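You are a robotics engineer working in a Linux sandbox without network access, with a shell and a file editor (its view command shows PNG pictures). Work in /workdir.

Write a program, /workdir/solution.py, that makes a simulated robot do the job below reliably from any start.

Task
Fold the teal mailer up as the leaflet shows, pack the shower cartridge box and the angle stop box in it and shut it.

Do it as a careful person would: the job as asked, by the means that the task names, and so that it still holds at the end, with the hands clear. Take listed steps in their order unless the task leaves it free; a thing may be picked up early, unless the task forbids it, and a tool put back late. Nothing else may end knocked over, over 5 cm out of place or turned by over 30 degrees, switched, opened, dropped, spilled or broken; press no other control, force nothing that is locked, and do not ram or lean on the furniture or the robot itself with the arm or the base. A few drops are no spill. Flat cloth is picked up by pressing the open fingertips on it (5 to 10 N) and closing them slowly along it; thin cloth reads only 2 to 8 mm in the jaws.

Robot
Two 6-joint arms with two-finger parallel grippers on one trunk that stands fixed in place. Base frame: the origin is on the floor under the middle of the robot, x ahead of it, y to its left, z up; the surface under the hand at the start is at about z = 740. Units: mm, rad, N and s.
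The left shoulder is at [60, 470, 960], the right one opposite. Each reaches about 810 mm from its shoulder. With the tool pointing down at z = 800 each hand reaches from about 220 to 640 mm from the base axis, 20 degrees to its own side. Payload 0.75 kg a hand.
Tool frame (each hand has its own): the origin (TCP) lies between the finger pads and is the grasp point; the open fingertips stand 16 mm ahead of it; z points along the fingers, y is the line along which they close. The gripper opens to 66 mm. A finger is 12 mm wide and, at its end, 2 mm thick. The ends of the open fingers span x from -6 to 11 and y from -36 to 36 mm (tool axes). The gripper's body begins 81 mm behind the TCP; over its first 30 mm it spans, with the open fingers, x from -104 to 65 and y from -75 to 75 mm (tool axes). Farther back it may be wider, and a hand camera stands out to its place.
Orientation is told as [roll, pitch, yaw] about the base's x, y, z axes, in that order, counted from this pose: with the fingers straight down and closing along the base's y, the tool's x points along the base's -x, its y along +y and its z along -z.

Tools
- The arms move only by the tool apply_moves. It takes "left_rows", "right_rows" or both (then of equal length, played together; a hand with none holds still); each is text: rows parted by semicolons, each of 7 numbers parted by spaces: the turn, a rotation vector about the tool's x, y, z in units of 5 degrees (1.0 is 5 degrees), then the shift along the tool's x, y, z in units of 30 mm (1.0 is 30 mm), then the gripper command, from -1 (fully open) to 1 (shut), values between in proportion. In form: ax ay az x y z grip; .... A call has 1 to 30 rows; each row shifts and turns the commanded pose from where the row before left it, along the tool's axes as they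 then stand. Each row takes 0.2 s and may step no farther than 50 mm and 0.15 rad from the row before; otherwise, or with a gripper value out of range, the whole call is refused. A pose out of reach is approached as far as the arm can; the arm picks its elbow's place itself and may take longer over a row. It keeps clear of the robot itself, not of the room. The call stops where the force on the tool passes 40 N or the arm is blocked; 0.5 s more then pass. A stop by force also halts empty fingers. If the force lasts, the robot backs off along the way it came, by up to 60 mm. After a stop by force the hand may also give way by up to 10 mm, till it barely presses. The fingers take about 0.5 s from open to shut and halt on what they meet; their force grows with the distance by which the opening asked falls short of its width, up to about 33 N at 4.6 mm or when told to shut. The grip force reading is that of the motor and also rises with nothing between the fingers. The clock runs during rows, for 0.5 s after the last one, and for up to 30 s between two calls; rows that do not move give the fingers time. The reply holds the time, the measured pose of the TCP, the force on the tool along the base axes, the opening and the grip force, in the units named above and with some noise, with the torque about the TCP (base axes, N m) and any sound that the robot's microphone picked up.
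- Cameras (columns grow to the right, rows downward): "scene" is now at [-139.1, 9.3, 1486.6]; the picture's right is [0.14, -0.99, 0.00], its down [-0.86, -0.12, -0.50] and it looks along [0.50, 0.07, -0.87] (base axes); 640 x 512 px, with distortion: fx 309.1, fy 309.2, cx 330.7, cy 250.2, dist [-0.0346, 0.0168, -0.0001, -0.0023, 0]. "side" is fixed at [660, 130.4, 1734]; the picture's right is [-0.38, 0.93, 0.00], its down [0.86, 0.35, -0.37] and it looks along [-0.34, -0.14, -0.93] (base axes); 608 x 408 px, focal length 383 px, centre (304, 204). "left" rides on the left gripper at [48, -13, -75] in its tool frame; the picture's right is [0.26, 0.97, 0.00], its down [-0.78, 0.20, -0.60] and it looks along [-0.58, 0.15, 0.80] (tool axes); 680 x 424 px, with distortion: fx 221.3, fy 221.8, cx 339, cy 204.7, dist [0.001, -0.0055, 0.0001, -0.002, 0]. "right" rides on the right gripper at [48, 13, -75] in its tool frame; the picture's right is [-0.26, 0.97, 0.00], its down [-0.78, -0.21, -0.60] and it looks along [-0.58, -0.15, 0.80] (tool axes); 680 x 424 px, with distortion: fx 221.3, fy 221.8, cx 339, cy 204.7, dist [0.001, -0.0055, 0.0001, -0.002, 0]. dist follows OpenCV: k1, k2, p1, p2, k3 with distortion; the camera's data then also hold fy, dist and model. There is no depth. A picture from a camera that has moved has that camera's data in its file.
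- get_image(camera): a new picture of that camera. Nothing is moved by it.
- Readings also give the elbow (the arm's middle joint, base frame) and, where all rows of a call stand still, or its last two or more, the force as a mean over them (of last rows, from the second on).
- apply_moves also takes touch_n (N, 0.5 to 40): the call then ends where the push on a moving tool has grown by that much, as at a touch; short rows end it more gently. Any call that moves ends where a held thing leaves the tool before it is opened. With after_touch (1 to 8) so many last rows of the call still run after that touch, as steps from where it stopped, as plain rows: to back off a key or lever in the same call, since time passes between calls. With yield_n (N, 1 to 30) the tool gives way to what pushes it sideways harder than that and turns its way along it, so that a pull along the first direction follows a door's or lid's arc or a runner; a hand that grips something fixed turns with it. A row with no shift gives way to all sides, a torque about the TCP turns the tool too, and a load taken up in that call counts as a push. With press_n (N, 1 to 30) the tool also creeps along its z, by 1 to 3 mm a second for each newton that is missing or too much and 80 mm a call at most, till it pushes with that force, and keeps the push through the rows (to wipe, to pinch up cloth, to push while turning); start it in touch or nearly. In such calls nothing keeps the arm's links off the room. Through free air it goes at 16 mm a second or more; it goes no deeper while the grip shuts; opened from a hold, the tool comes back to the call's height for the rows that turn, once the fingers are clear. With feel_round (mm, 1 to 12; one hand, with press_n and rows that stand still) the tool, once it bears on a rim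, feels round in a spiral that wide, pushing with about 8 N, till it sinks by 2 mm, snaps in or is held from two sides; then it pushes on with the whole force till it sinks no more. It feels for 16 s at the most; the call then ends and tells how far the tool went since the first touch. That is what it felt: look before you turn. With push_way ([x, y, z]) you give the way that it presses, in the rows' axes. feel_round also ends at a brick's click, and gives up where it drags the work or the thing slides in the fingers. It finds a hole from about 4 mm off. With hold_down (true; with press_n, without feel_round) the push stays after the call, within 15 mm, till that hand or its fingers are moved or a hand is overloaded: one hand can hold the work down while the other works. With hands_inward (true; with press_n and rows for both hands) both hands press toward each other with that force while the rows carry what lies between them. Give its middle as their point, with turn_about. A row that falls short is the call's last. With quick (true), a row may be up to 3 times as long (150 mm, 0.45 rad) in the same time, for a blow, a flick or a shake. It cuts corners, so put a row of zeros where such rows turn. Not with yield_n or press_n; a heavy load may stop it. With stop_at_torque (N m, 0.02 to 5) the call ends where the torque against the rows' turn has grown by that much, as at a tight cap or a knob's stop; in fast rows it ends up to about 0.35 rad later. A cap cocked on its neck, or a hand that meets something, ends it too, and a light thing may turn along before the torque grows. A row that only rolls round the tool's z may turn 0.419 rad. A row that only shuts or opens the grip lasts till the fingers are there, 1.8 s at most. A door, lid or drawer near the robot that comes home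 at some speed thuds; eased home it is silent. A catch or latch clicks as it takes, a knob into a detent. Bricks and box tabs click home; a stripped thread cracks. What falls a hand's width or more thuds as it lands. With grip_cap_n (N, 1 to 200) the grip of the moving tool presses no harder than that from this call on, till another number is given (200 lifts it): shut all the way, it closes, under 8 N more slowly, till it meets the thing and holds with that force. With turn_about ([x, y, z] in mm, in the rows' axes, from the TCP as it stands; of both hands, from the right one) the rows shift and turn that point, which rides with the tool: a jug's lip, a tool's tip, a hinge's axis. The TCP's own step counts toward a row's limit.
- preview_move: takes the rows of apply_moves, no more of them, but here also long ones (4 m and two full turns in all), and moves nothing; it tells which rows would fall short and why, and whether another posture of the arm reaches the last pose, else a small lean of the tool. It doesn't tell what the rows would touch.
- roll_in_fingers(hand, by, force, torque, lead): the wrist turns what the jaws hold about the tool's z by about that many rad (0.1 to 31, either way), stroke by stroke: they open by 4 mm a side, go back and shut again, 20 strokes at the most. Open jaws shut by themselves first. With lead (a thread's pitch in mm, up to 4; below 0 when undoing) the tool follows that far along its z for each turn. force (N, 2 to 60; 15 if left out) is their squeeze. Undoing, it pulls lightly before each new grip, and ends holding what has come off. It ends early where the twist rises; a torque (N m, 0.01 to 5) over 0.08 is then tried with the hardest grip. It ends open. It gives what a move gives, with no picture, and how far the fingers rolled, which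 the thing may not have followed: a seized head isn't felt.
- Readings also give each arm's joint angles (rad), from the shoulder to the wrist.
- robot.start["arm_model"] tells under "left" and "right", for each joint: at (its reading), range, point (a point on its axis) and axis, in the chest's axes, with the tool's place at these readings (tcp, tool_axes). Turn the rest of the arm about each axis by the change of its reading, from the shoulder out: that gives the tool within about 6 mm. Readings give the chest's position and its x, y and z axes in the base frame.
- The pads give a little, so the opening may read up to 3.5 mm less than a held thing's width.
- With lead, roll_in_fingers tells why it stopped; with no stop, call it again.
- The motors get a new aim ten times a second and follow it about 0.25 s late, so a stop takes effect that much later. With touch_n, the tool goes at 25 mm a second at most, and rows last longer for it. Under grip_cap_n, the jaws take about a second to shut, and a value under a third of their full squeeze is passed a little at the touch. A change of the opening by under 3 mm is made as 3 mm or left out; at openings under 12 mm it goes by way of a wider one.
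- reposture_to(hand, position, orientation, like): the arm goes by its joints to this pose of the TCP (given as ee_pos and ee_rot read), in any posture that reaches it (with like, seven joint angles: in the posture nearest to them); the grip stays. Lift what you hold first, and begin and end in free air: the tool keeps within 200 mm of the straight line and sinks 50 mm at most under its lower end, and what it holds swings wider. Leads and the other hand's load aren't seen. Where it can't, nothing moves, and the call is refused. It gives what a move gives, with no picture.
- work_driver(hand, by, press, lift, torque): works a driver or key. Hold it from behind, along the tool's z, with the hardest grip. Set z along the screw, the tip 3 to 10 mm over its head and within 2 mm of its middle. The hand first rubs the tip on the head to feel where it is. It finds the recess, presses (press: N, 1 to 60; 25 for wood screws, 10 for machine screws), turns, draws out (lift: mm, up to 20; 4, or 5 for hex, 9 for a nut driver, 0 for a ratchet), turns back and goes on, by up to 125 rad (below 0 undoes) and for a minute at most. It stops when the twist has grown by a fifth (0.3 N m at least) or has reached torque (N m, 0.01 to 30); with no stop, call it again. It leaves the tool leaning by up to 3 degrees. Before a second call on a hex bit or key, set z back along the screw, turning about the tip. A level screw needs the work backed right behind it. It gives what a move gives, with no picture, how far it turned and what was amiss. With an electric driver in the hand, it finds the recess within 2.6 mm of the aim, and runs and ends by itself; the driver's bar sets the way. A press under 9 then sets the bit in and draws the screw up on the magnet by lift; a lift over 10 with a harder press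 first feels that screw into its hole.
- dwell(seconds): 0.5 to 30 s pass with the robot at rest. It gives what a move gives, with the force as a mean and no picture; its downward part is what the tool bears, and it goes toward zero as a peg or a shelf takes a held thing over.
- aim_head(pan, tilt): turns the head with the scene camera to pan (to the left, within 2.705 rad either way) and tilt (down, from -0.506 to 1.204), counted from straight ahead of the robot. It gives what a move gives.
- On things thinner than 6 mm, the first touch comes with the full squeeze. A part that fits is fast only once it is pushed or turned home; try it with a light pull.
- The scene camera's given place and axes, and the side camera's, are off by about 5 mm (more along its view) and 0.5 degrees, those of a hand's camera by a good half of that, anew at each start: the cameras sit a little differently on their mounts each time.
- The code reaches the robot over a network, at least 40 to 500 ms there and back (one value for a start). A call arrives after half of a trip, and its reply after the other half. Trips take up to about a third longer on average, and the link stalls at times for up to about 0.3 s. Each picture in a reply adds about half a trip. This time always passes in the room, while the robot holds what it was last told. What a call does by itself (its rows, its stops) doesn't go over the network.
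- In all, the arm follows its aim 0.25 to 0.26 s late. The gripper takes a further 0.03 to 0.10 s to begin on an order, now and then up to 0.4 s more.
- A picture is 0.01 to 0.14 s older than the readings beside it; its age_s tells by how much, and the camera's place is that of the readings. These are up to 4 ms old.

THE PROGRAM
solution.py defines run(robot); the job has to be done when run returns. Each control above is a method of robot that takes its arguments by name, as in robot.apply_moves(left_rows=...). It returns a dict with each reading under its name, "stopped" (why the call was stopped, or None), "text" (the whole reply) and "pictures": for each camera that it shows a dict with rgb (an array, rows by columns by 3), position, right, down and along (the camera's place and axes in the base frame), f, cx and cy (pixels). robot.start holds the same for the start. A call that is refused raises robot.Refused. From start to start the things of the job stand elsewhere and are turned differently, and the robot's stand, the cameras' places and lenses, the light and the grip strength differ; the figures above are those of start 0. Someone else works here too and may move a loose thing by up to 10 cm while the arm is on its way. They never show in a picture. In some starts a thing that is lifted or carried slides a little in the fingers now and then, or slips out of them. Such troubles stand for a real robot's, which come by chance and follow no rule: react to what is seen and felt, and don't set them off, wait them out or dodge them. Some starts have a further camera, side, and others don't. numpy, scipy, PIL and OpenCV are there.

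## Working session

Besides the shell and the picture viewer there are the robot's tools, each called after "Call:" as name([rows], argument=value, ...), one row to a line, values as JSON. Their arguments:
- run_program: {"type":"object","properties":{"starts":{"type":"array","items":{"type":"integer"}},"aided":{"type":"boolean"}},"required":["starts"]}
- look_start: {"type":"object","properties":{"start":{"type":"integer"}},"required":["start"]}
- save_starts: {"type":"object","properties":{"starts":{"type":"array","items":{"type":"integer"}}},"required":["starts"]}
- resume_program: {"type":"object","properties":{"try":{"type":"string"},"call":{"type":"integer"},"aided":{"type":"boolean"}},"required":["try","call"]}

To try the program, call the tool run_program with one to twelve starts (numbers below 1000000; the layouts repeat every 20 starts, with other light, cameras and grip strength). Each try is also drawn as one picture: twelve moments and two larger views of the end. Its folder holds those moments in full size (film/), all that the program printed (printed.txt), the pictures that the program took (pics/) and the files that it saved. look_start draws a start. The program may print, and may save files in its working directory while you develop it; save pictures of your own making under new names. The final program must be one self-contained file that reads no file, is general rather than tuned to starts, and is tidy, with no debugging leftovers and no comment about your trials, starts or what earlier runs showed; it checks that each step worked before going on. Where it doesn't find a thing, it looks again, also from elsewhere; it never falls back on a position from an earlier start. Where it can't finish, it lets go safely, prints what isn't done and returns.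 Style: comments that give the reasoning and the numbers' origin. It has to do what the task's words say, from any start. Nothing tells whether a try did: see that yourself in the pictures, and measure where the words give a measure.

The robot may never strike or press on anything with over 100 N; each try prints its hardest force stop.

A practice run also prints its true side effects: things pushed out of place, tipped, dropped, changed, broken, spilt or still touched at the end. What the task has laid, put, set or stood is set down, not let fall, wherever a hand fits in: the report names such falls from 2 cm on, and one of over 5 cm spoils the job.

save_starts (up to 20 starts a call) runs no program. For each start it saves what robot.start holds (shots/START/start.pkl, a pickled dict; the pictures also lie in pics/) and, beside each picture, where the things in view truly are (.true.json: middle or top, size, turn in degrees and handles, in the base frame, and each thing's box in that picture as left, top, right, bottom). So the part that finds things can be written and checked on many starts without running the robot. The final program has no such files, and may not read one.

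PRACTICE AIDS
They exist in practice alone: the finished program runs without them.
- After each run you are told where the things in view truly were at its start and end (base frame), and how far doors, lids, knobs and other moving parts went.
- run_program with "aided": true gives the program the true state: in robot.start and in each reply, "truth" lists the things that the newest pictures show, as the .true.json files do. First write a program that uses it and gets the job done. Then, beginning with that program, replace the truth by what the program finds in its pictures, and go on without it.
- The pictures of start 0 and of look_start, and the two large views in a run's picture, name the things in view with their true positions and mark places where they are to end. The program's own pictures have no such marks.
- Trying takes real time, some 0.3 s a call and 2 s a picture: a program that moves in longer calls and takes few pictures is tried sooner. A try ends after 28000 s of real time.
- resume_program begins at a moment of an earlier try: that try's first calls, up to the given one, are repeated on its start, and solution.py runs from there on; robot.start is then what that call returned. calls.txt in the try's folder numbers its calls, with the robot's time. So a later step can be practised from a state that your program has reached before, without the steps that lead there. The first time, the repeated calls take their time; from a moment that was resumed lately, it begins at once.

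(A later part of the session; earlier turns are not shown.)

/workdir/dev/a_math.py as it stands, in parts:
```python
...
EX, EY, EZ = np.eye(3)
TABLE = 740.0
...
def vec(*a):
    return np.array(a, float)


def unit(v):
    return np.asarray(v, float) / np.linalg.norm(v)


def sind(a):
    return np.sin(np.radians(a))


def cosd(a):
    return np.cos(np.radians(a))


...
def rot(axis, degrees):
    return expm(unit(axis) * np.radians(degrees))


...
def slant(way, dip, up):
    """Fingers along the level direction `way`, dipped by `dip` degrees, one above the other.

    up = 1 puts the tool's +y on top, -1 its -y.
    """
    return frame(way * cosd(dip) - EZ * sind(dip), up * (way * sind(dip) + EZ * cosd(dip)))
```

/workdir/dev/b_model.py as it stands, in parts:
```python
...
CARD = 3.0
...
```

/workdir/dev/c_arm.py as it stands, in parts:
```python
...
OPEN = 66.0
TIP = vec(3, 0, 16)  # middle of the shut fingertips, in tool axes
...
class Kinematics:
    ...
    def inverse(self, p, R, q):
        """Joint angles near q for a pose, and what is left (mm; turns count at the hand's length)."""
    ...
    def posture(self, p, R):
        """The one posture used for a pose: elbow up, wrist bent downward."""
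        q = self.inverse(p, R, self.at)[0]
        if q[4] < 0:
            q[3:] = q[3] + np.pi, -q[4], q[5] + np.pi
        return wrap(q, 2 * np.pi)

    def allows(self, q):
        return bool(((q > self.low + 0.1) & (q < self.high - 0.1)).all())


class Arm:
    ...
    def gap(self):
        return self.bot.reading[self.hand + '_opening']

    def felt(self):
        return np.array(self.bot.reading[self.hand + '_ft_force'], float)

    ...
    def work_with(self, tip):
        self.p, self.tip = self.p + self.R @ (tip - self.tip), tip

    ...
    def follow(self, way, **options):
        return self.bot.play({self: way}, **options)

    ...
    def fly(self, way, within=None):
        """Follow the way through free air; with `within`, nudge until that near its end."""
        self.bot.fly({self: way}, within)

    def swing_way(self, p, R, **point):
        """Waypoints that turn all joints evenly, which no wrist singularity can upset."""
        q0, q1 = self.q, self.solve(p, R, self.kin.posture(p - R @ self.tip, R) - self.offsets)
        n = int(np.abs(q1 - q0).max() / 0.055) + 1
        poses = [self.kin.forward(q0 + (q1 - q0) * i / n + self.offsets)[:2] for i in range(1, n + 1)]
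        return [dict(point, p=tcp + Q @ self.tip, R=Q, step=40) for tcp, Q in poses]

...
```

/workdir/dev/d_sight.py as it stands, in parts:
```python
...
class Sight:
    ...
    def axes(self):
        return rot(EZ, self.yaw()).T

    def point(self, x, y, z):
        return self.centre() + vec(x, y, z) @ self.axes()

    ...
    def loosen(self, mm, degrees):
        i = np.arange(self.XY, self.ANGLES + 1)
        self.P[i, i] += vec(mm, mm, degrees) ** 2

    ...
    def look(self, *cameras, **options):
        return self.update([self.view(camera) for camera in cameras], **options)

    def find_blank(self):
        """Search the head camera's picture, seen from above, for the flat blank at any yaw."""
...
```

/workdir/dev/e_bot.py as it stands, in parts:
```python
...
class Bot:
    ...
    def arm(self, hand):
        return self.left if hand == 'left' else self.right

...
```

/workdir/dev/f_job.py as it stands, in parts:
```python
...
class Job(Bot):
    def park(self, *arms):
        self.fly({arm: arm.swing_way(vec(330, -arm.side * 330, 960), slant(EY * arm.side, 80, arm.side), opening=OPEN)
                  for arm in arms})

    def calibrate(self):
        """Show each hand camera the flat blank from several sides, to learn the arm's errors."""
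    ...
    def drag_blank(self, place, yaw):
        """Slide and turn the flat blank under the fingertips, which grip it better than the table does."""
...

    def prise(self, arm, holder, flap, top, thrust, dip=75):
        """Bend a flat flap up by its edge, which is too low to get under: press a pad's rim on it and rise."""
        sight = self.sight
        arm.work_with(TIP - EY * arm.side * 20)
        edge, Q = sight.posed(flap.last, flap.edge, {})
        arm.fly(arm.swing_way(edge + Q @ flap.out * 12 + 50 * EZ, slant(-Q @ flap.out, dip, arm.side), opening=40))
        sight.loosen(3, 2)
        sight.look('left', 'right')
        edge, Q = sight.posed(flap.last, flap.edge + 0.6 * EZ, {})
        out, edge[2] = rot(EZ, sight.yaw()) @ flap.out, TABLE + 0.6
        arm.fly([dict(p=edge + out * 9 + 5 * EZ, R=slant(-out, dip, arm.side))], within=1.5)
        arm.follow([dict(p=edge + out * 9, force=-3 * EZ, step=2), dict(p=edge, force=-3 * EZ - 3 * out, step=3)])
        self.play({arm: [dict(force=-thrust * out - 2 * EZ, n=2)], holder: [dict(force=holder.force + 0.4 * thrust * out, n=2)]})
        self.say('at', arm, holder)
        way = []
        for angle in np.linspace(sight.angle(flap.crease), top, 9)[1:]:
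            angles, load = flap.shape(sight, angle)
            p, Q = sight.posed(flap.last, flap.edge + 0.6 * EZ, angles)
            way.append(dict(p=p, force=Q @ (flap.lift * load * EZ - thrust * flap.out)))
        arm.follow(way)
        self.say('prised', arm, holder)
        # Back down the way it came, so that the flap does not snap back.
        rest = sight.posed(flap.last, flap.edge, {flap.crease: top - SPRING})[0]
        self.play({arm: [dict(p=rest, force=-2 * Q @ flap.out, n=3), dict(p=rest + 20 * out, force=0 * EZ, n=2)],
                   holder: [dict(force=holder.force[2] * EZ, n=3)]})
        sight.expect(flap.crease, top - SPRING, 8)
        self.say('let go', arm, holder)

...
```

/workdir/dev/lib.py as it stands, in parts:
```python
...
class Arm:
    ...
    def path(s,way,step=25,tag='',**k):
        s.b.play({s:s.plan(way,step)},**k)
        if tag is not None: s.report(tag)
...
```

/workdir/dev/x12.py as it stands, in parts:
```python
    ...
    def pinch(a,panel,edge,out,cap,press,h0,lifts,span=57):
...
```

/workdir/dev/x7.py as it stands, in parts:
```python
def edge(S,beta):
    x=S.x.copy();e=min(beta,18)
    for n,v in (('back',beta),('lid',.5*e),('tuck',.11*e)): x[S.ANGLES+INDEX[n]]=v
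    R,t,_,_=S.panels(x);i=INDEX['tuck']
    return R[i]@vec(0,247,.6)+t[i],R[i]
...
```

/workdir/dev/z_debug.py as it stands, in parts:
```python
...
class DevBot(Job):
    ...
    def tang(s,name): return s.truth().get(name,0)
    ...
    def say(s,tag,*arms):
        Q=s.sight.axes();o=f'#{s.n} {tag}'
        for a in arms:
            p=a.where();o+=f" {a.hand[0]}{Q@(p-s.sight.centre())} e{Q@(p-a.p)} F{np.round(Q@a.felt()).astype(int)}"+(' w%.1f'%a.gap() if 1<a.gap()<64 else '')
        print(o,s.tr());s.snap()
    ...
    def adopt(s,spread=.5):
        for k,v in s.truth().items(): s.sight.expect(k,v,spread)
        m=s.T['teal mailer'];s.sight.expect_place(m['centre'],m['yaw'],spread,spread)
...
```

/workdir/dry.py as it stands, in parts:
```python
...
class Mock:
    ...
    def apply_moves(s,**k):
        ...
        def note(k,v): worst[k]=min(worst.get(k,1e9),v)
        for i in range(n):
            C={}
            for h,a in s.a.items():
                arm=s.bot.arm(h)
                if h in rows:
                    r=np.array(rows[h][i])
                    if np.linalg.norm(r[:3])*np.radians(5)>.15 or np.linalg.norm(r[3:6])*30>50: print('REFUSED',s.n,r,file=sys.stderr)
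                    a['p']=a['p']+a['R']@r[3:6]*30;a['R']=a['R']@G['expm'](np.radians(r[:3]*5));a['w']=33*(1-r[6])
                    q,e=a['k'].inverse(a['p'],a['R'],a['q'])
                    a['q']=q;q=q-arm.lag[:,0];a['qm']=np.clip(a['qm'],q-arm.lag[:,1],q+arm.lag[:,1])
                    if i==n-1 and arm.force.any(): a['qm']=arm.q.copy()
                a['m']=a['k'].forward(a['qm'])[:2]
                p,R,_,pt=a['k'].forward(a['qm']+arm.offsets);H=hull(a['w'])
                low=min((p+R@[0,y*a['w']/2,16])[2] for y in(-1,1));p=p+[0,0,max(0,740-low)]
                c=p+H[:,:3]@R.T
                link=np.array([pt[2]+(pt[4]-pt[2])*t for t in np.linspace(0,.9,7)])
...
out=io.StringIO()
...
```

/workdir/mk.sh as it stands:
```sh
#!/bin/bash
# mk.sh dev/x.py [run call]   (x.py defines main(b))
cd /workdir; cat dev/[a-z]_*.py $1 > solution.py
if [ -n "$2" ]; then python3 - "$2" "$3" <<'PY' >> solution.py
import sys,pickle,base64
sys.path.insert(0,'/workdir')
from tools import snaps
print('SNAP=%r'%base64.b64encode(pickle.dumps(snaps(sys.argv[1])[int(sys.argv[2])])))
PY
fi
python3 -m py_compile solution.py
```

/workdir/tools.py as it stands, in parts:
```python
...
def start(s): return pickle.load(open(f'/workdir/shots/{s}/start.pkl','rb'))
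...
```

```bash
cd /workdir
python3 - <<'E'
import re
s=open('dev/f_job.py').read()
i=s.index('    def prise(self')
s=s[:i]+'''    def pinch(self, arm, crease, out, length, angles, squeeze, press, back=7, along=0):
        """Fold a flap up with one hand: one fingertip pins the card, the other pad takes the flap's edge.

        crease: a point on it; out: the level way from there to the flap; along: how far up the pad the edge lies.
        """
        pin, axis = crease - out * back + CARD * EZ, np.cross(out, EZ)
        # Of the two ways round, take the one that keeps the hand's camera on the far side from its shoulder.
        up = 1 if np.cross(out, EZ) @ vec(0.5, arm.side, 0) > 0 else -1
        up = self.S.get('up', up)

        def grasp(angle):
            x, z = back + length * cosd(angle) + 1.5 * sind(angle), length * sind(angle) - 1.5 * cosd(angle) - 1.2
            tilt = np.degrees(np.arctan2(z, x) - np.arcsin(along / np.hypot(x, z)))
            width = np.sqrt(x * x + z * z - along ** 2) - 0.1 * along
            R = rot(axis, tilt) @ slant(-out, 90, up)
            return R, width

        def pose(R, width):
            return dict(p=pin - R[:, 1] * up * (width - span) / 2, R=R)

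        R, span = grasp(angles[0])
        arm.work_with(TIP + EY * up * span / 2)
        wide = min(span + 7, OPEN)
        over = pose(R, wide)['p']
        arm.fly(arm.swing_way(over + (25 + along) * EZ, R, opening=wide))
        arm.fly([dict(p=over + 5 * EZ)], within=1.2)
        arm.follow([dict(p=over, force=-2 * EZ, step=3), dict(force=-press * EZ, n=2)])
        arm.follow([dict(p=pin, opening=0, n=6)], grip_cap_n=squeeze)
        o = f'pinch w{arm.gap():.1f}/{span:.1f} F{arm.felt()[2]:.0f} |'
        for angle in angles[1:]:
            R, width = grasp(angle)
            arm.follow([dict(pose(R, width), n=2)])
            o += f' {angle:.0f}:{self.tang(self.S["panel"]):.0f} w{arm.gap() - width:.0f}'
            if arm.gap() < width - 8:
                break
        wide = min(arm.gap() + 10, OPEN)
        arm.follow([dict(pose(R, wide), opening=wide, n=2), dict(n=2)])
        arm.fly([dict(n=2), dict(p=arm.p + 6 * EZ, step=3), dict(p=arm.p + 50 * EZ)])
        self.say(o)
'''
open('dev/f_job.py','w').write(s)
E
cat > dev/x13.py <<'E'
def main(b):
    S=b.sight;L,R=b.arms
    b.S['verbose']=0
    if b.n==0:
        b.park(*b.arms);S.find_blank();b.calibrate();b.say('cal')
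        b.drag_blank(vec(345,0,TABLE),-90);b.park(*b.arms);S.look('scene');b.say('placed')
    X,Y,Z=S.axes()
    b.S['panel']='front'
    S.loosen(3,1);b.adopt()
    b.pinch(R,S.point(55,-51.5,0),-Y,50.5,[0,10,20,30,40,50,60],8,12)
    b.adopt();a=b.tang('front') if 'DRY' not in globals() else 38
    if a>20:
        b.pinch(R,S.point(55,-51.5,0),-Y,50.5,np.linspace(a,110,7),8,12,along=50.5*sind(a)+0)
    b.say('end')
E
./mk.sh dev/x13.py && python3 dry.py 5 -v
```

```text
#37 cal M=(402 -22 741 y-88 t0)
#41 drag r[-22.4 -11.2   3. ] e[ 0. -0. -0.] F[ 0 -1  0] 
#46 placed 
#54 pinch w0.0/57.6 F0 | 10:0 w-57 
#61 pinch w0.0/43.1 F0 | 50:0 w-42 
#61 end 
END 61 M=(402 -22 741 y-88 t0)
dry ok []
```

```bash
cd /workdir; python3 - <<'E'
s=open('dev/f_job.py').read()
i=s.index('    def pinch(self')
s=s[:i]+'''    def pinch(self, arm, crease, out, length, stages, squeeze, press, back=7):
        """Fold a flap up with one hand: one fingertip pins the card, the other pad takes the flap's edge.

        crease: a point on it; out: the level way from there to the flap; stages: (the flap's angle,
        the tool's tilt), with a tilt of None where the edge is to stay at the pad's very end.
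        """
        pin, axis = crease - out * back + CARD * EZ, np.cross(out, EZ)
        up = self.S.get('up', 1)

        def grasp(angle, tilt):
            x, z = back + length * cosd(angle) + 1.5 * sind(angle), length * sind(angle) - 1.5 * cosd(angle) - 1.2
            tilt = np.degrees(np.arctan2(z, x)) if tilt is None else tilt
            along = z * cosd(tilt) - x * sind(tilt)
            return rot(axis, tilt) @ slant(-out, 90, up), max(x * cosd(tilt) + z * sind(tilt) - 0.1 * along, CARD)

        def pose(R, width):
            return dict(p=pin - R[:, 1] * up * (width - span) / 2, R=R)

        R, span = grasp(*stages[0])
        arm.work_with(TIP + EY * up * span / 2)
        wide = min(span + 7, OPEN)
        over = pose(R, wide)['p']
        arm.fly(arm.swing_way(over + (25 + length * sind(stages[0][0])) * EZ, R, opening=wide))
        arm.fly([dict(p=over + 5 * EZ)], within=1.2)
        arm.follow([dict(p=over, force=-2 * EZ, step=3), dict(force=-press * EZ, n=2)])
        self.S['w'] = span
        arm.follow([dict(p=pin, opening=span - 4, n=4)], grip_cap_n=squeeze)
        o = f'pinch w{arm.gap():.1f}/{span:.1f} F{arm.felt()[2]:.0f} |'
        for stage in stages[1:]:
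            R, width = grasp(*stage)
            self.S['w'] = width
            arm.follow([dict(pose(R, width), opening=max(width - 4, 0), n=3)])
            o += f' {stage[0]:.0f}:{self.tang(self.S["panel"]):.0f} w{arm.gap() - width:.0f} g{self.reading[arm.hand + "_finger_force"]:.0f}'
        self.S['w'] = 0
        wide = min(arm.gap() + 12, OPEN)
        arm.follow([dict(pose(R, wide), opening=wide, n=2), dict(n=2)])
        away = EZ if stages[-1][0] < 80 else unit(EZ - R[:, 2])
        arm.fly([dict(n=2), dict(p=arm.p + 6 * EZ, step=3), dict(p=arm.p + 65 * away)])
        self.say(o)
'''
open('dev/f_job.py','w').write(s)
s=open('dry.py').read()
s=s.replace("a['w']=33*(1-r[6])","a['w']=max(33*(1-r[6]),s.bot.S.get('w',0))")
open('dry.py','w').write(s)
E
cat > dev/x13.py <<'E'
def main(b):
    S=b.sight;L,R=b.arms
    b.S['verbose']=0
    if b.n==0:
        b.park(*b.arms);S.find_blank();b.calibrate();b.say('cal')
        b.drag_blank(vec(345,0,TABLE),-90);b.park(*b.arms);S.look('scene');b.say('placed')
    X,Y,Z=S.axes()
    b.S['panel']='front'
    if 'DRY' not in globals(): b.adopt()
    b.pinch(R,S.point(55,-51.5,0),-Y,50.5,[(a,None) for a in (0,10,20,30,40,50,60)],8,12)
    if 'DRY' not in globals(): b.adopt()
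    a=b.tang('front') if 'DRY' not in globals() else 38
    if a>20:
        b.pinch(R,S.point(55,-51.5,0),-Y,50.5,[(a,0),(a+20,15),(a+40,22),(100,26),(112,28)],12,12,back=4)
    b.say('end')
E
./mk.sh dev/x13.py && python3 dry.py 5 -v
```

```text
#37 cal M=(402 -22 741 y-88 t0)
#41 drag r[-22.4 -11.2   3. ] e[ 0. -0. -0.] F[ 0 -1  0] 
#46 placed 
TROUBLE the right hand cannot reach [309. -60. 742.]
END 56 M=(402 -22 741 y-88 t0)
dry ok []
```

```bash
cd /workdir; cat > /tmp/lib0.py <<'E'
import sys;sys.path.insert(0,'/workdir')
from tools import *
for f in ('a_math','b_model','c_arm'): exec(open(f'/workdir/dev/{f}.py').read())
st=start(5);K={h:Kinematics(st,h) for h in('left','right')}
def ok(h,p,R,tip=TIP,why=False):
    k=K[h];q=k.posture(p-R@tip,R);q,e=k.inverse(p-R@tip,R,q)
    return (np.round(q,2),round(e,1)) if why else (e<.5 and k.allows(q))
E
cat > /tmp/t1.py <<'E'
exec(open('/tmp/lib0.py').read())
print(K['right'].low,K['right'].high)
for up in(1,-1):
  for x in (300,340,400):
    o=[]
    for y in(-30,-60,-100,-150):
        m=0
        for t in range(0,66,2):
            R=slant(-EX,90-t,up)@np.eye(3)
            if not ok('right',vec(x,y,743),R,TIP-EY*up*26): break
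            m=t
        o.append((y,m,ok('right',vec(x,y,743),R,TIP-EY*up*26,True)))
    print(up,x,o)
E
python3 /tmp/t1.py
```

```text
[-3.05433 -1.81514  0.03491 -3.05433 -1.8326  -3.05433] [3.05433 1.22173 3.10669 3.05433 2.19911 3.05433]
1 300 [(-30, 40, (array([ 0.88,  1.13,  0.83,  0.55,  1.68, -0.77]), np.float64(0.0))), (-60, 48, (array([ 0.82,  1.14,  0.89,  0.6 ,  1.76, -0.84]), np.float64(0.0))), (-100, 56, (array([ 0.74,  1.13,  0.98,  0.63,  1.84, -0.93]), np.float64(0.0))), (-150, 64, (array([ 0.65,  1.1 ,  1.13,  0.61,  1.87, -1.04]), np.float64(0.0)))]
1 340 [(-30, 32, (array([ 0.86,  1.15,  0.74,  0.44,  1.66, -0.76]), np.float64(0.0))), (-60, 40, (array([ 0.8 ,  1.15,  0.79,  0.51,  1.74, -0.83]), np.float64(0.0))), (-100, 48, (array([ 0.72,  1.14,  0.88,  0.54,  1.82, -0.91]), np.float64(0.0))), (-150, 56, (array([ 0.62,  1.13,  0.99,  0.55,  1.89, -1.02]), np.float64(0.0)))]
1 400 [(-30, 18, (array([ 0.85,  1.16,  0.66,  0.26,  1.57, -0.75]), np.float64(0.0))), (-60, 26, (array([ 0.78,  1.16,  0.68,  0.34,  1.66, -0.82]), np.float64(0.0))), (-100, 34, (array([ 0.7 ,  1.14,  0.76,  0.39,  1.73, -0.91]), np.float64(0.0))), (-150, 42, (array([ 0.6 ,  1.12,  0.86,  0.42,  1.81, -1.01]), np.float64(0.0)))]
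-1 300 [(-30, 42, (array([0.87, 1.13, 0.84, 0.56, 1.7 , 2.36]), np.float64(0.0))), (-60, 50, (array([0.8 , 1.14, 0.89, 0.62, 1.79, 2.29]), np.float64(0.0))), (-100, 58, (array([0.73, 1.14, 0.98, 0.64, 1.86, 2.2 ]), np.float64(0.0))), (-150, 64, (array([0.64, 1.09, 1.16, 0.6 , 1.87, 2.08]), np.float64(0.0)))]
-1 340 [(-30, 34, (array([0.85, 1.15, 0.74, 0.46, 1.68, 2.37]), np.float64(0.0))), (-60, 40, (array([0.79, 1.13, 0.83, 0.5 , 1.72, 2.3 ]), np.float64(0.0))), (-100, 48, (array([0.71, 1.12, 0.92, 0.54, 1.8 , 2.21]), np.float64(0.0))), (-150, 58, (array([0.61, 1.14, 0.98, 0.56, 1.92, 2.12]), np.float64(0.0)))]
-1 400 [(-30, 18, (array([0.84, 1.12, 0.72, 0.26, 1.54, 2.37]), np.float64(0.0))), (-60, 26, (array([0.77, 1.13, 0.74, 0.33, 1.63, 2.3 ]), np.float64(0.0))), (-100, 36, (array([0.68, 1.16, 0.74, 0.41, 1.77, 2.22]), np.float64(0.0))), (-150, 44, (array([0.59, 1.14, 0.84, 0.43, 1.85, 2.13]), np.float64(0.0)))]
```

```bash
cd /workdir; sed -i 's/(q > self.low + 0.1) \& (q < self.high - 0.1)/(q > self.low + 0.06) \& (q < self.high - 0.06)/' dev/c_arm.py; sed -i 's/vec(345,0,TABLE)/vec(345,-20,TABLE)/; s/S.point(55,/S.point(68,/g' dev/x13.py; ./mk.sh dev/x13.py && python3 dry.py 5 -v
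```

```text
#37 cal M=(402 -22 741 y-88 t0)
#41 drag r[ -2.4 -11.9   3. ] e[ 0. -0.  0.] F[ 0 -1  0] 
#46 placed 
#59 pinch w57.6/57.6 F0 | 10:0 w0 g0 20:0 w0 g0 30:0 w0 g0 40:0 w0 g0 50:0 w0 g0 60:0 w0 g0 
#69 pinch w41.8/41.8 F0 | 58:0 w0 g0 78:0 w0 g0 100:0 w0 g0 112:0 w0 g0 
#69 end 
END 69 M=(402 -22 741 y-88 t0)
dry ok []
```

Call:
run_program(starts=[5], aided=true)

```text
start 5: the program ran to its end; ended at 145 s after 61 calls; force stops 0; side effects: none; picture: runs/027_start5/film.png
truly, at the start (base frame, mm): teal mailer middle [402.0, -22.0, 741.0], turned -88.0 degrees; shower cartridge box middle [488.0, 238.0, 757.0], turned -36.0 degrees; teal mailer inside top [406.0, -22.0, 743.0], turned -88.0 degrees; angle stop box middle [405.0, -358.0, 756.0], turned 173.0 degrees; teal mailer right inner wall middle [407.0, -198.0, 741.0], turned to 0.0 degrees (shut 90.0, open 0.0); teal mailer left front ear middle [323.0, 88.0, 741.0], turned to -0.0 degrees (shut 90.0, open 0.0); teal mailer right wall top middle [406.0, -170.0, 741.0], turned to -0.0 degrees (shut 90.0, open 0.0); teal mailer right outer wall middle [405.0, -141.0, 741.0], turned to -0.0 degrees (shut 90.0, open 0.0); teal mailer right front ear middle [330.0, -137.0, 741.0], turned to -0.0 degrees (shut 90.0, open 0.0); teal mailer left wall top middle [398.0, 126.0, 741.0], turned to -0.0 degrees (shut 90.0, open 0.0); teal mailer left inner wall middle [397.0, 154.0, 741.0], turned to 0.0 degrees (shut 90.0, open 0.0); teal mailer left outer wall middle [398.0, 97.0, 741.0], turned to -0.0 degrees (shut 90.0, open 0.0); teal mailer right back ear middle [481.0, -132.0, 741.0], turned to 0.0 degrees (shut 90.0, open 0.0); teal mailer front wall middle [325.0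, -24.0, 741.0], turned to 0.0 degrees (shut 90.0, open 0.0); teal mailer left back ear middle [474.0, 92.0, 741.0], turned to 0.0 degrees (shut 90.0, open 0.0); teal mailer right lid wing middle [558.0, -118.0, 741.0], turned to 0.0 degrees (shut 90.0, open 0.0)
truly, at the end (base frame, mm): teal mailer middle [346.0, -16.0, 795.0], turned -90.0 degrees; shower cartridge box middle [488.0, 238.0, 757.0], turned -36.0 degrees; teal mailer inside top [350.0, -16.0, 796.0], turned -90.0 degrees; angle stop box middle [405.0, -358.0, 756.0], turned 173.0 degrees; teal mailer right front ear middle [271.0, -128.0, 806.0], turned to 0.0 degrees (shut 90.0, open 0.0); teal mailer right outer wall middle [346.0, -135.0, 796.0], turned to 0.0 degrees (shut 90.0, open 0.0); teal mailer front wall middle [270.0, -16.0, 805.0], turned to 0.5 degrees (shut 90.0, open 0.0); teal mailer right wall top middle [346.0, -164.0, 797.0], turned to -0.0 degrees (shut 90.0, open 0.0); teal mailer right inner wall middle [346.0, -192.0, 797.0], turned to -0.0 degrees (shut 90.0, open 0.0); teal mailer right back ear middle [421.0, -128.0, 787.0], turned to 0.0 degrees (shut 90.0, open 0.0); teal mailer back wall middle [423.0, -16.0, 786.0], turned to -0.2 degrees (shut 90.0, open 0.0); teal mailer left front ear middle [271.0, 97.0, 804.0], turned to 0.5 degrees (shut 90.0, open 0.0); teal mailer left outer wall middle [346.0, 103.0, 794.0], turned to 0.6 degrees (shut 90.0, open 0.0); teal mailer right lid wing middle [498.0, -116.0, 777.0], turned to 0.0 degrees (shut 90.0, open 0.0); teal mailer lid middle [497.0, -16.0, 776.0], turned to -0.0 degrees (shut 90.0, open 0.0); teal mailer left back ear middle [421.0, 96.0, 785.0], turned to 0.2 degrees (shut 90.0, open 0.0)
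truly, parts that move: teal mailer right inner wall turns from 90 (shut) to 0 (open) degrees: 0 at the start, 0 to 0 on the way, -0 at the end; teal mailer left front ear turns from 90 (shut) to 0 (open) degrees: -0 at the start, -0 to 0.5 on the way, 0.5 at the end; teal mailer right wall top turns from 90 (shut) to 0 (open) degrees: -0 at the start, -0 to -0 on the way, -0 at the end; teal mailer right outer wall turns from 90 (shut) to 0 (open) degrees: -0 at the start, -0 to -0 on the way, 0 at the end; teal mailer right front ear turns from 90 (shut) to 0 (open) degrees: -0 at the start, -0 to -0 on the way, 0 at the end; teal mailer left wall top turns from 90 (shut) to 0 (open) degrees: -0 at the start, -0 to -0 on the way, -0 at the end; teal mailer left inner wall turns from 90 (shut) to 0 (open) degrees: 0 at the start, 0 to 0 on the way, -0 at the end; teal mailer left outer wall turns from 90 (shut) to 0 (open) degrees: -0 at the start, -0 to 0.6 on the way, 0.6 at the end
#38 cal M=(402 -22 741 y-88 t0)
#43 drag r[ -0.7 -13.    1.5] e[ 2.6  0.5 -1.5] F[-2  6  4] M=(348 -19 741 y-90 t0)
#48 placed M=(347 -19 742 y-90 t0)
#61 pinch w55.0/57.6 F16 | 10:0 w-3 g0 20:0 w-3 g0 30:0 w-3 g0 40:0 w-3 g0 50:0 w-6 g0 60:0 w-6 g0 ol=1 M=(346 -16 797 y-90 t5)
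#61 end 
END 61 ol=1 M=(346 -16 797 y-90 t5)
```

```bash
cd /workdir
python3 - <<'E'
s=open('dev/f_job.py').read()
s=s.replace("arm.follow([dict(p=pin, opening=span - 4, n=4)], grip_cap_n=squeeze)","short = 30 if stages[0][1] is None else 6\n        arm.follow([dict(p=pin, opening=max(span - short, 0), n=5)], grip_cap_n=squeeze)")
s=s.replace("opening=max(width - 4, 0), n=3)])","opening=max(width - short, 0), n=3)])")
i=s.index("        self.S['w'] = 0")
s=s[:i]+'''        self.S['w'] = 0
        # Take the weight off first: a finger that opens while it presses digs into the card.
        wide = min(arm.gap() + 12, OPEN)
        clear = pose(R, wide)['p'] + 5 * EZ
        arm.follow([dict(force=0 * EZ, opening=arm.gap(), n=2), dict(p=arm.p + 5 * EZ, n=2), dict(p=clear, opening=wide, n=2)])
        away = EZ if stages[-1][0] < 80 else unit(EZ - R[:, 2])
        arm.fly([dict(p=arm.p + 65 * away)])
        self.say(o)
'''
open('dev/f_job.py','w').write(s)
E
sed -i 's/,8,12)/,7,11)/; s/,12,12,back=4/,10,11,back=4/' dev/x13.py; ./mk.sh dev/x13.py 027 48 && python3 dry.py 5
```

```text
dry ok ['END 71 M=(347 -19 742 y-90 t0)']
```

Call:
resume_program(try="027_start5", call=48, aided=true)

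```text
start 5: the program ran to its end; ended at 146 s after 13 calls; force stops 0; side effects: none; picture: runs/028_start5/film.png
truly, at the start (base frame, mm): teal mailer middle [402.0, -22.0, 741.0], turned -88.0 degrees; shower cartridge box middle [488.0, 238.0, 757.0], turned -36.0 degrees; teal mailer inside top [406.0, -22.0, 743.0], turned -88.0 degrees; angle stop box middle [405.0, -358.0, 756.0], turned 173.0 degrees; teal mailer right inner wall middle [407.0, -198.0, 741.0], turned to 0.0 degrees (shut 90.0, open 0.0); teal mailer left front ear middle [323.0, 88.0, 741.0], turned to -0.0 degrees (shut 90.0, open 0.0); teal mailer right wall top middle [406.0, -170.0, 741.0], turned to -0.0 degrees (shut 90.0, open 0.0); teal mailer right outer wall middle [405.0, -141.0, 741.0], turned to -0.0 degrees (shut 90.0, open 0.0); teal mailer right front ear middle [330.0, -137.0, 741.0], turned to -0.0 degrees (shut 90.0, open 0.0); teal mailer left wall top middle [398.0, 126.0, 741.0], turned to -0.0 degrees (shut 90.0, open 0.0); teal mailer left inner wall middle [397.0, 154.0, 741.0], turned to 0.0 degrees (shut 90.0, open 0.0); teal mailer left outer wall middle [398.0, 97.0, 741.0], turned to -0.0 degrees (shut 90.0, open 0.0); teal mailer right back ear middle [481.0, -132.0, 741.0], turned to 0.0 degrees (shut 90.0, open 0.0); teal mailer front wall middle [325.0, -24.0, 741.0], turned to 0.0 degrees (shut 90.0, open 0.0); teal mailer left back ear middle [474.0, 92.0, 741.0], turned to 0.0 degrees (shut 90.0, open 0.0); teal mailer right lid wing middle [558.0, -118.0, 741.0], turned to 0.0 degrees (shut 90.0, open 0.0)
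truly, at the end (base frame, mm): teal mailer middle [341.0, -20.0, 742.0], turned -90.0 degrees; shower cartridge box middle [488.0, 238.0, 757.0], turned -36.0 degrees; teal mailer inside top [345.0, -20.0, 743.0], turned -90.0 degrees; angle stop box middle [405.0, -358.0, 756.0], turned 173.0 degrees; teal mailer right front ear middle [264.0, -132.0, 745.0], turned to 0.0 degrees (shut 90.0, open 0.0); teal mailer right outer wall middle [340.0, -139.0, 742.0], turned to 0.0 degrees (shut 90.0, open 0.0); teal mailer front wall middle [264.0, -20.0, 745.0], turned to 8.9 degrees (shut 90.0, open 0.0); teal mailer right wall top middle [339.0, -168.0, 742.0], turned to -0.0 degrees (shut 90.0, open 0.0); teal mailer right inner wall middle [339.0, -196.0, 742.0], turned to -0.0 degrees (shut 90.0, open 0.0); teal mailer right back ear middle [415.0, -133.0, 742.0], turned to 0.0 degrees (shut 90.0, open 0.0); teal mailer back wall middle [418.0, -21.0, 742.0], turned to -0.0 degrees (shut 90.0, open 0.0); teal mailer left front ear middle [266.0, 92.0, 745.0], turned to 0.0 degrees (shut 90.0, open 0.0); teal mailer right lid wing middle [493.0, -122.0, 742.0], turned to 0.0 degrees (shut 90.0, open 0.0); teal mailer left outer wall middle [342.0, 99.0, 742.0], turned to 0.0 degrees (shut 90.0, open 0.0); teal mailer lid middle [493.0, -22.0, 742.0], turned to 0.0 degrees (shut 90.0, open 0.0); teal mailer left back ear middle [417.0, 91.0, 742.0], turned to 0.0 degrees (shut 90.0, open 0.0)
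truly, parts that move: teal mailer right inner wall turns from 90 (shut) to 0 (open) degrees: 0 at the start, 0 to 0 on the way, -0 at the end; teal mailer left front ear turns from 90 (shut) to 0 (open) degrees: -0 at the start, -0 to -0 on the way, 0 at the end; teal mailer right wall top turns from 90 (shut) to 0 (open) degrees: -0 at the start, -0 to -0 on the way, -0 at the end; teal mailer right outer wall turns from 90 (shut) to 0 (open) degrees: -0 at the start, -0 to -0 on the way, 0 at the end; teal mailer right front ear turns from 90 (shut) to 0 (open) degrees: -0 at the start, -0 to -0 on the way, 0 at the end; teal mailer left wall top turns from 90 (shut) to 0 (open) degrees: -0 at the start, -0 to -0 on the way, -0 at the end; teal mailer left inner wall turns from 90 (shut) to 0 (open) degrees: 0 at the start, 0 to 0 on the way, -0 at the end; teal mailer left outer wall turns from 90 (shut) to 0 (open) degrees: -0 at the start, -0 to -0 on the way, 0 at the end
#61 pinch w55.7/57.6 F13 | 10:10 w-2 g8 20:20 w-2 g6 30:29 w-2 g5 40:9 w-21 g0 50:9 w-31 g0 60:9 w-30 g0 front=9 M=(341 -20 742 y-90 t0)
#61 end 
END 61 front=9 M=(341 -20 742 y-90 t0)
```

```bash
cd /workdir; python3 - <<'E'
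s=open('dev/f_job.py').read()
i=s.index('    def pinch(self')
s=s[:i]+'''    def pinch(self, arm, crease, out, length, start, end, squeeze=(7, 11), press=11, back=6):
        """Fold a flap up with one hand: one fingertip pins the card, the other pad takes the flap's edge.

        crease: a point on it; out: the level way from there to the flap; start, end: the flap's angles.
        """
        pin, axis = crease - out * back + CARD * EZ, np.cross(out, EZ)
        up = 1 if arm.side * out[1] < -0.7 or abs(out[1]) <= 0.7 and out[0] > 0 else -1
        up = self.S.get('up', up) * arm.side

        def edge(angle):
            return back + length * cosd(angle) + 1.5 * sind(angle), length * sind(angle) - 1.5 * cosd(angle) - 1.2

        def grasp(angle):
            x, z = edge(angle)
            if end > 90:
                tilt = (end - 84) * np.sqrt((angle - start) / (end - start))
            else:
                x0, z0 = edge(start)
                tilt = np.degrees(np.arctan2(z, x) - np.arcsin(max(length * sind(start) - 0.3, 0) / np.hypot(x, z)))
            along = z * cosd(tilt) - x * sind(tilt)
            return rot(axis, tilt) @ slant(-out, 90, up), max(x * cosd(tilt) + z * sind(tilt) - 0.1 * along, CARD)

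        def pose(R, width):
            return dict(p=pin - R[:, 1] * up * (width - span) / 2, R=R)

        R, span = grasp(start)
        arm.work_with(TIP + EY * up * span / 2)
        wide = min(span + 8, OPEN)
        over = pose(R, wide)['p']
        arm.fly(arm.swing_way(over + (25 + length * sind(start)) * EZ, R, opening=wide))
        arm.fly([dict(p=over + 5 * EZ)], within=1.2)
        arm.follow([dict(p=over, force=-2 * EZ, step=3), dict(force=-press * EZ, n=2)])
        self.S['w'] = span
        short = 6 if end > 90 else 30
        arm.follow([dict(p=pin, opening=max(span - short, 0), n=5)], grip_cap_n=squeeze[0])
        o = f'pinch w{arm.gap():.1f}/{span:.1f} F{arm.felt()[2]:.0f} |'
        for i, angle in enumerate(np.linspace(start, end, 2 + int((end - start) / 11))[1:]):
            R, width = grasp(angle)
            self.S['w'] = width
            arm.follow([dict(pose(R, width), opening=max(width - short, 0), n=2)], grip_cap_n=squeeze[i > 0])
            o += f' {angle:.0f}:{self.tang(self.S["panel"]):.0f} w{arm.gap() - width:.0f} g{self.reading[arm.hand + "_finger_force"]:.0f}'
            if arm.gap() < width - 12:
                break
        self.S['w'] = 0
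        # Take the weight off first: a finger that opens while it presses digs into the card.
        wide = min(arm.gap() + 12, OPEN)
        clear = pose(R, wide)['p'] + 5 * EZ
        arm.follow([dict(force=0 * EZ, opening=arm.gap(), n=2), dict(p=arm.p + 5 * EZ, n=2), dict(p=clear, opening=wide, n=2)])
        away = EZ if end < 90 else unit(EZ - R[:, 2])
        arm.fly([dict(p=arm.p + 65 * away)])
        self.say(o)
'''
open('dev/f_job.py','w').write(s)
E
cat > dev/x13.py <<'E'
def main(b):
    S=b.sight;L,R=b.arms
    b.S['verbose']=0
    D='DRY' in globals()
    def go(panel,x,y,out,length,ends,dry):
        b.S['panel']=panel
        for k in range(4):
            b.adopt();X,Y,Z=S.axes()
            a=b.tang(panel) if not D else dry[k]
            if a>ends[-1]-30: break
            end=ends[0] if a<5 else ends[1] if a<33 else ends[2]
            b.pinch(R,S.point(x,y,0),out*Y,length,max(a,0),end,back=4 if end>90 else 6)
    b.S['up']=1
    go('front',68,-51.5,-1,50.5,(40,60,112),(0,9,38,90))
    b.S['up']=-1
    go('back',101,51.5,1,48,(40,60),(0,9,38,90))
    b.say('end')
E
./mk.sh dev/x13.py 027 48 && python3 dry.py 5
```

```text
dry ok ['TROUBLE the right hand cannot reach [ 392. -120.  743.]', 'END 90 M=(347 -19 742 y-90 t0)']
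```

```bash
cd /workdir; cat > /tmp/t1.py <<'E'
exec(open('/tmp/lib0.py').read())
for up in(1,-1):
  for t in range(0,60,10):
    print(up,t,ok('right',vec(392,-120,743),slant(EX,90-t,up),TIP-EY*up*26,True),' ',ok('right',vec(392,-120,743),slant(-EX,90-t,up),TIP-EY*up*26,True))
E
python3 /tmp/t1.py
```

```text
1 0 (array([0.77, 0.78, 1.41, 0.  , 0.96, 2.34]), np.float64(0.0))   (array([ 0.86,  0.7 ,  1.58, -0.  ,  0.87, -0.71]), np.float64(0.0))
1 10 (array([ 0.83,  0.71,  1.55, -0.18,  0.77,  2.52]), np.float64(0.0))   (array([ 0.8 ,  0.76,  1.44,  0.14,  1.07, -0.85]), np.float64(0.0))
1 20 (array([ 0.89,  0.66,  1.68, -0.46,  0.64,  2.81]), np.float64(0.0))   (array([ 0.75,  0.85,  1.28,  0.24,  1.28, -0.93]), np.float64(0.0))
1 30 (array([ 0.95,  0.63,  1.78, -0.85,  0.58, -3.07]), np.float64(0.0))   (array([ 0.7 ,  0.97,  1.09,  0.33,  1.51, -0.96]), np.float64(0.0))
1 40 (array([ 1.02,  0.64,  1.86, -1.24,  0.62, -2.65]), np.float64(0.0))   (array([ 0.66,  1.11,  0.85,  0.41,  1.75, -0.95]), np.float64(0.0))
1 50 (array([ 1.08,  0.68,  1.91, -1.52,  0.74, -2.33]), np.float64(0.0))   (array([ 0.63,  1.32,  0.5 ,  0.53,  2.03, -0.88]), np.float64(0.0))
-1 0 (array([ 0.78,  0.79,  1.38, -0.  ,  0.97, -0.79]), np.float64(0.0))   (array([0.85, 0.68, 1.6 , 0.  , 0.86, 2.42]), np.float64(0.0))
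-1 10 (array([ 0.83,  0.72,  1.53, -0.18,  0.79, -0.61]), np.float64(0.0))   (array([0.79, 0.75, 1.46, 0.14, 1.06, 2.28]), np.float64(0.0))
-1 20 (array([ 0.9 ,  0.67,  1.65, -0.46,  0.65, -0.33]), np.float64(0.0))   (array([0.74, 0.84, 1.3 , 0.24, 1.27, 2.2 ]), np.float64(0.0))
-1 30 (array([ 0.96,  0.65,  1.75, -0.83,  0.59,  0.06]), np.float64(0.0))   (array([0.69, 0.95, 1.12, 0.33, 1.5 , 2.17]), np.float64(0.0))
-1 40 (array([ 1.03,  0.65,  1.83, -1.21,  0.63,  0.47]), np.float64(0.0))   (array([0.66, 1.09, 0.89, 0.41, 1.73, 2.17]), np.float64(0.0))
-1 50 (array([ 1.09,  0.69,  1.89, -1.5 ,  0.75,  0.79]), np.float64(0.0))   (array([0.63, 1.29, 0.57, 0.52, 2.  , 2.24]), np.float64(0.0))
```

```bash
cd /workdir; python3 - <<'E'
s=open('dev/f_job.py').read()
s=s.replace("""        up = 1 if arm.side * out[1] < -0.7 or abs(out[1]) <= 0.7 and out[0] > 0 else -1
        up = self.S.get('up', up) * arm.side
""","""        # Of the two ways round, take the one that leaves the wrist's roll nearer to its middle.
        up = min((1, -1), key=lambda up: abs(arm.kin.posture(pin, slant(-out, 90, up))[5]))
""")
open('dev/f_job.py','w').write(s)
E
./mk.sh dev/x13.py 027 48 && python3 dry.py 5
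```

```text
dry ok ['END 103 M=(347 -19 742 y-90 t0)']
```

Call:
resume_program(try="027_start5", call=48, aided=true)

```text
start 5: the program ran to its end; ended at 252 s after 83 calls; force stops 0; side effects: none; picture: runs/029_start5/film.png
truly, at the start (base frame, mm): teal mailer middle [402.0, -22.0, 741.0], turned -88.0 degrees; shower cartridge box middle [488.0, 238.0, 757.0], turned -36.0 degrees; teal mailer inside top [406.0, -22.0, 743.0], turned -88.0 degrees; angle stop box middle [405.0, -358.0, 756.0], turned 173.0 degrees; teal mailer right inner wall middle [407.0, -198.0, 741.0], turned to 0.0 degrees (shut 90.0, open 0.0); teal mailer left front ear middle [323.0, 88.0, 741.0], turned to -0.0 degrees (shut 90.0, open 0.0); teal mailer right wall top middle [406.0, -170.0, 741.0], turned to -0.0 degrees (shut 90.0, open 0.0); teal mailer right outer wall middle [405.0, -141.0, 741.0], turned to -0.0 degrees (shut 90.0, open 0.0); teal mailer right front ear middle [330.0, -137.0, 741.0], turned to -0.0 degrees (shut 90.0, open 0.0); teal mailer left wall top middle [398.0, 126.0, 741.0], turned to -0.0 degrees (shut 90.0, open 0.0); teal mailer left inner wall middle [397.0, 154.0, 741.0], turned to 0.0 degrees (shut 90.0, open 0.0); teal mailer left outer wall middle [398.0, 97.0, 741.0], turned to -0.0 degrees (shut 90.0, open 0.0); teal mailer right back ear middle [481.0, -132.0, 741.0], turned to 0.0 degrees (shut 90.0, open 0.0); teal mailer front wall middle [325.0, -24.0, 741.0], turned to 0.0 degrees (shut 90.0, open 0.0); teal mailer left back ear middle [474.0, 92.0, 741.0], turned to 0.0 degrees (shut 90.0, open 0.0); teal mailer right lid wing middle [558.0, -118.0, 741.0], turned to 0.0 degrees (shut 90.0,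 open 0.0)
truly, at the end (base frame, mm): teal mailer middle [369.0, -14.0, 742.0], turned -90.0 degrees; shower cartridge box middle [488.0, 238.0, 757.0], turned -36.0 degrees; teal mailer inside top [373.0, -14.0, 743.0], turned -90.0 degrees; angle stop box middle [405.0, -358.0, 756.0], turned 173.0 degrees; teal mailer right back ear middle [444.0, -127.0, 742.0], turned to 0.2 degrees (shut 90.0, open 0.0); teal mailer right outer wall middle [368.0, -133.0, 742.0], turned to -0.0 degrees (shut 90.0, open 0.0); teal mailer right wall top middle [368.0, -162.0, 742.0], turned to 0.1 degrees (shut 90.0, open 0.0); teal mailer right inner wall middle [368.0, -190.0, 742.0], turned to 0.0 degrees (shut 90.0, open 0.0); teal mailer right lid wing middle [522.0, -116.0, 742.0], turned to 1.0 degrees (shut 90.0, open 0.0); teal mailer back wall middle [446.0, -15.0, 742.0], turned to 0.0 degrees (shut 90.0, open 0.0); teal mailer right front ear middle [296.0, -126.0, 754.0], turned to 0.0 degrees (shut 90.0, open 0.0); teal mailer lid middle [521.0, -15.0, 742.0], turned to 0.3 degrees (shut 90.0, open 0.0); teal mailer front wall middle [296.0, -14.0, 754.0], turned to 30.3 degrees (shut 90.0, open 0.0); teal mailer tuck flap middle [593.0, -16.0, 742.0], turned to 0.1 degrees (shut 90.0, open 0.0); teal mailer left back ear middle [445.0, 97.0, 742.0], turned to 0.0 degrees (shut 90.0, open 0.0); teal mailer left outer wall middle [370.0, 105.0, 742.0], turned to 0.0 degrees (shut 90.0, open 0.0)
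truly, parts that move: teal mailer right inner wall turns from 90 (shut) to 0 (open) degrees: 0 at the start, 0 to 0 on the way, 0 at the end; teal mailer left front ear turns from 90 (shut) to 0 (open) degrees: -0 at the start, -0 to -0 on the way, 0 at the end; teal mailer right wall top turns from 90 (shut) to 0 (open) degrees: -0 at the start, -0 to 0.1 on the way, 0.1 at the end; teal mailer right outer wall turns from 90 (shut) to 0 (open) degrees: -0 at the start, -0 to 0.2 on the way, -0 at the end; teal mailer right front ear turns from 90 (shut) to 0 (open) degrees: -0 at the start, -0 to -0 on the way, 0 at the end; teal mailer left wall top turns from 90 (shut) to 0 (open) degrees: -0 at the start, -0 to -0 on the way, -0 at the end; teal mailer left inner wall turns from 90 (shut) to 0 (open) degrees: 0 at the start, 0 to 0 on the way, -0 at the end; teal mailer left outer wall turns from 90 (shut) to 0 (open) degrees: -0 at the start, -0 to -0 on the way, 0 at the end
#58 pinch w54.1/56.6 F13 | 10:10 w-3 g8 20:20 w-3 g9 30:6 w-16 g0 front=6 M=(345 -19 742 y-90 t0)
!! 64 apply_moves  right hand out of reach, approached as far as the arm can: row 4 (row 4: the arm would meet the robot's body; short by 5.0 mm and 0.017 rad)
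#72 pinch w54.1/55.7 F16 | 17:16 w-2 g7 28:26 w-5 g7 38:35 w-6 g10 49:45 w-6 g10 60:56 w-5 g9 front=26 M=(346 -18 742 y-91 t0)
#85 pinch w45.1/49.2 F15 | 34:34 w-4 g6 43:41 w-6 g9 51:49 w-5 g9 60:57 w-4 g9 front=29 M=(349 -16 742 y-91 t0)
#94 pinch w44.6/47.6 F18 | 39:39 w-4 g6 50:48 w-5 g9 60:58 w-5 g10 front=30 M=(354 -13 742 y-91 t0)
#102 pinch w53.1/54.1 F8 | 10:8 w-1 g7 20:0 w-20 g0 M=(357 -13 742 y-91 t0)
#113 pinch w52.6/54.1 F9 | 10:8 w-2 g7 20:0 w-16 g0 ber=1 M=(360 -13 742 y-91 t0)
#122 pinch w52.6/54.1 F8 | 10:8 w-1 g5 20:0 w-12 g0 30:0 w-30 g0 ber=0 wr=1 M=(365 -14 742 y-91 t0)
#131 pinch w53.1/54.1 F8 | 10:8 w-1 g8 20:0 w-11 g0 30:0 w-30 g0 M=(369 -14 742 y-90 t0)
#131 end 
END 131 front=30 wr=1 M=(369 -14 742 y-90 t0)
```

```bash
cd /workdir
sed -i 's/            if end > 90:/            if end > 100:/; s/short = 6 if end > 90/short = 6 if end > 100/' dev/f_job.py
cat > dev/x14.py <<'E'
def main(b):
    S=b.sight;L,R=b.arms
    b.S['verbose']=0
    D='DRY' in globals()
    b.S['panel']='front'
    for end,dry,sq in ((80,30,(9,12)),(108,45,(12,16)),(120,60,(14,20)),(132,70,(14,25))):
        b.adopt();X,Y,Z=S.axes()
        b.pinch(R,S.point(76,-51.5,0),-Y,50.5,b.tang('front') if not D else dry,end,sq,back=4 if end>100 else 6)
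    b.say('end')
E
./mk.sh dev/x14.py 029 131 && python3 dry.py 5
```

```text
dry ok ['TROUBLE the right hand cannot reach [326. -90. 738.]', 'END 175 front=30 wr=1 M=(369 -14 742 y-90 t0)']
```

```bash
cd /workdir; sed -i 's/(132,70/(128,70/' dev/x14.py; ./mk.sh dev/x14.py 029 131 && python3 dry.py 5
```

```text
dry ok ['END 178 front=30 wr=1 M=(369 -14 742 y-90 t0)']
```

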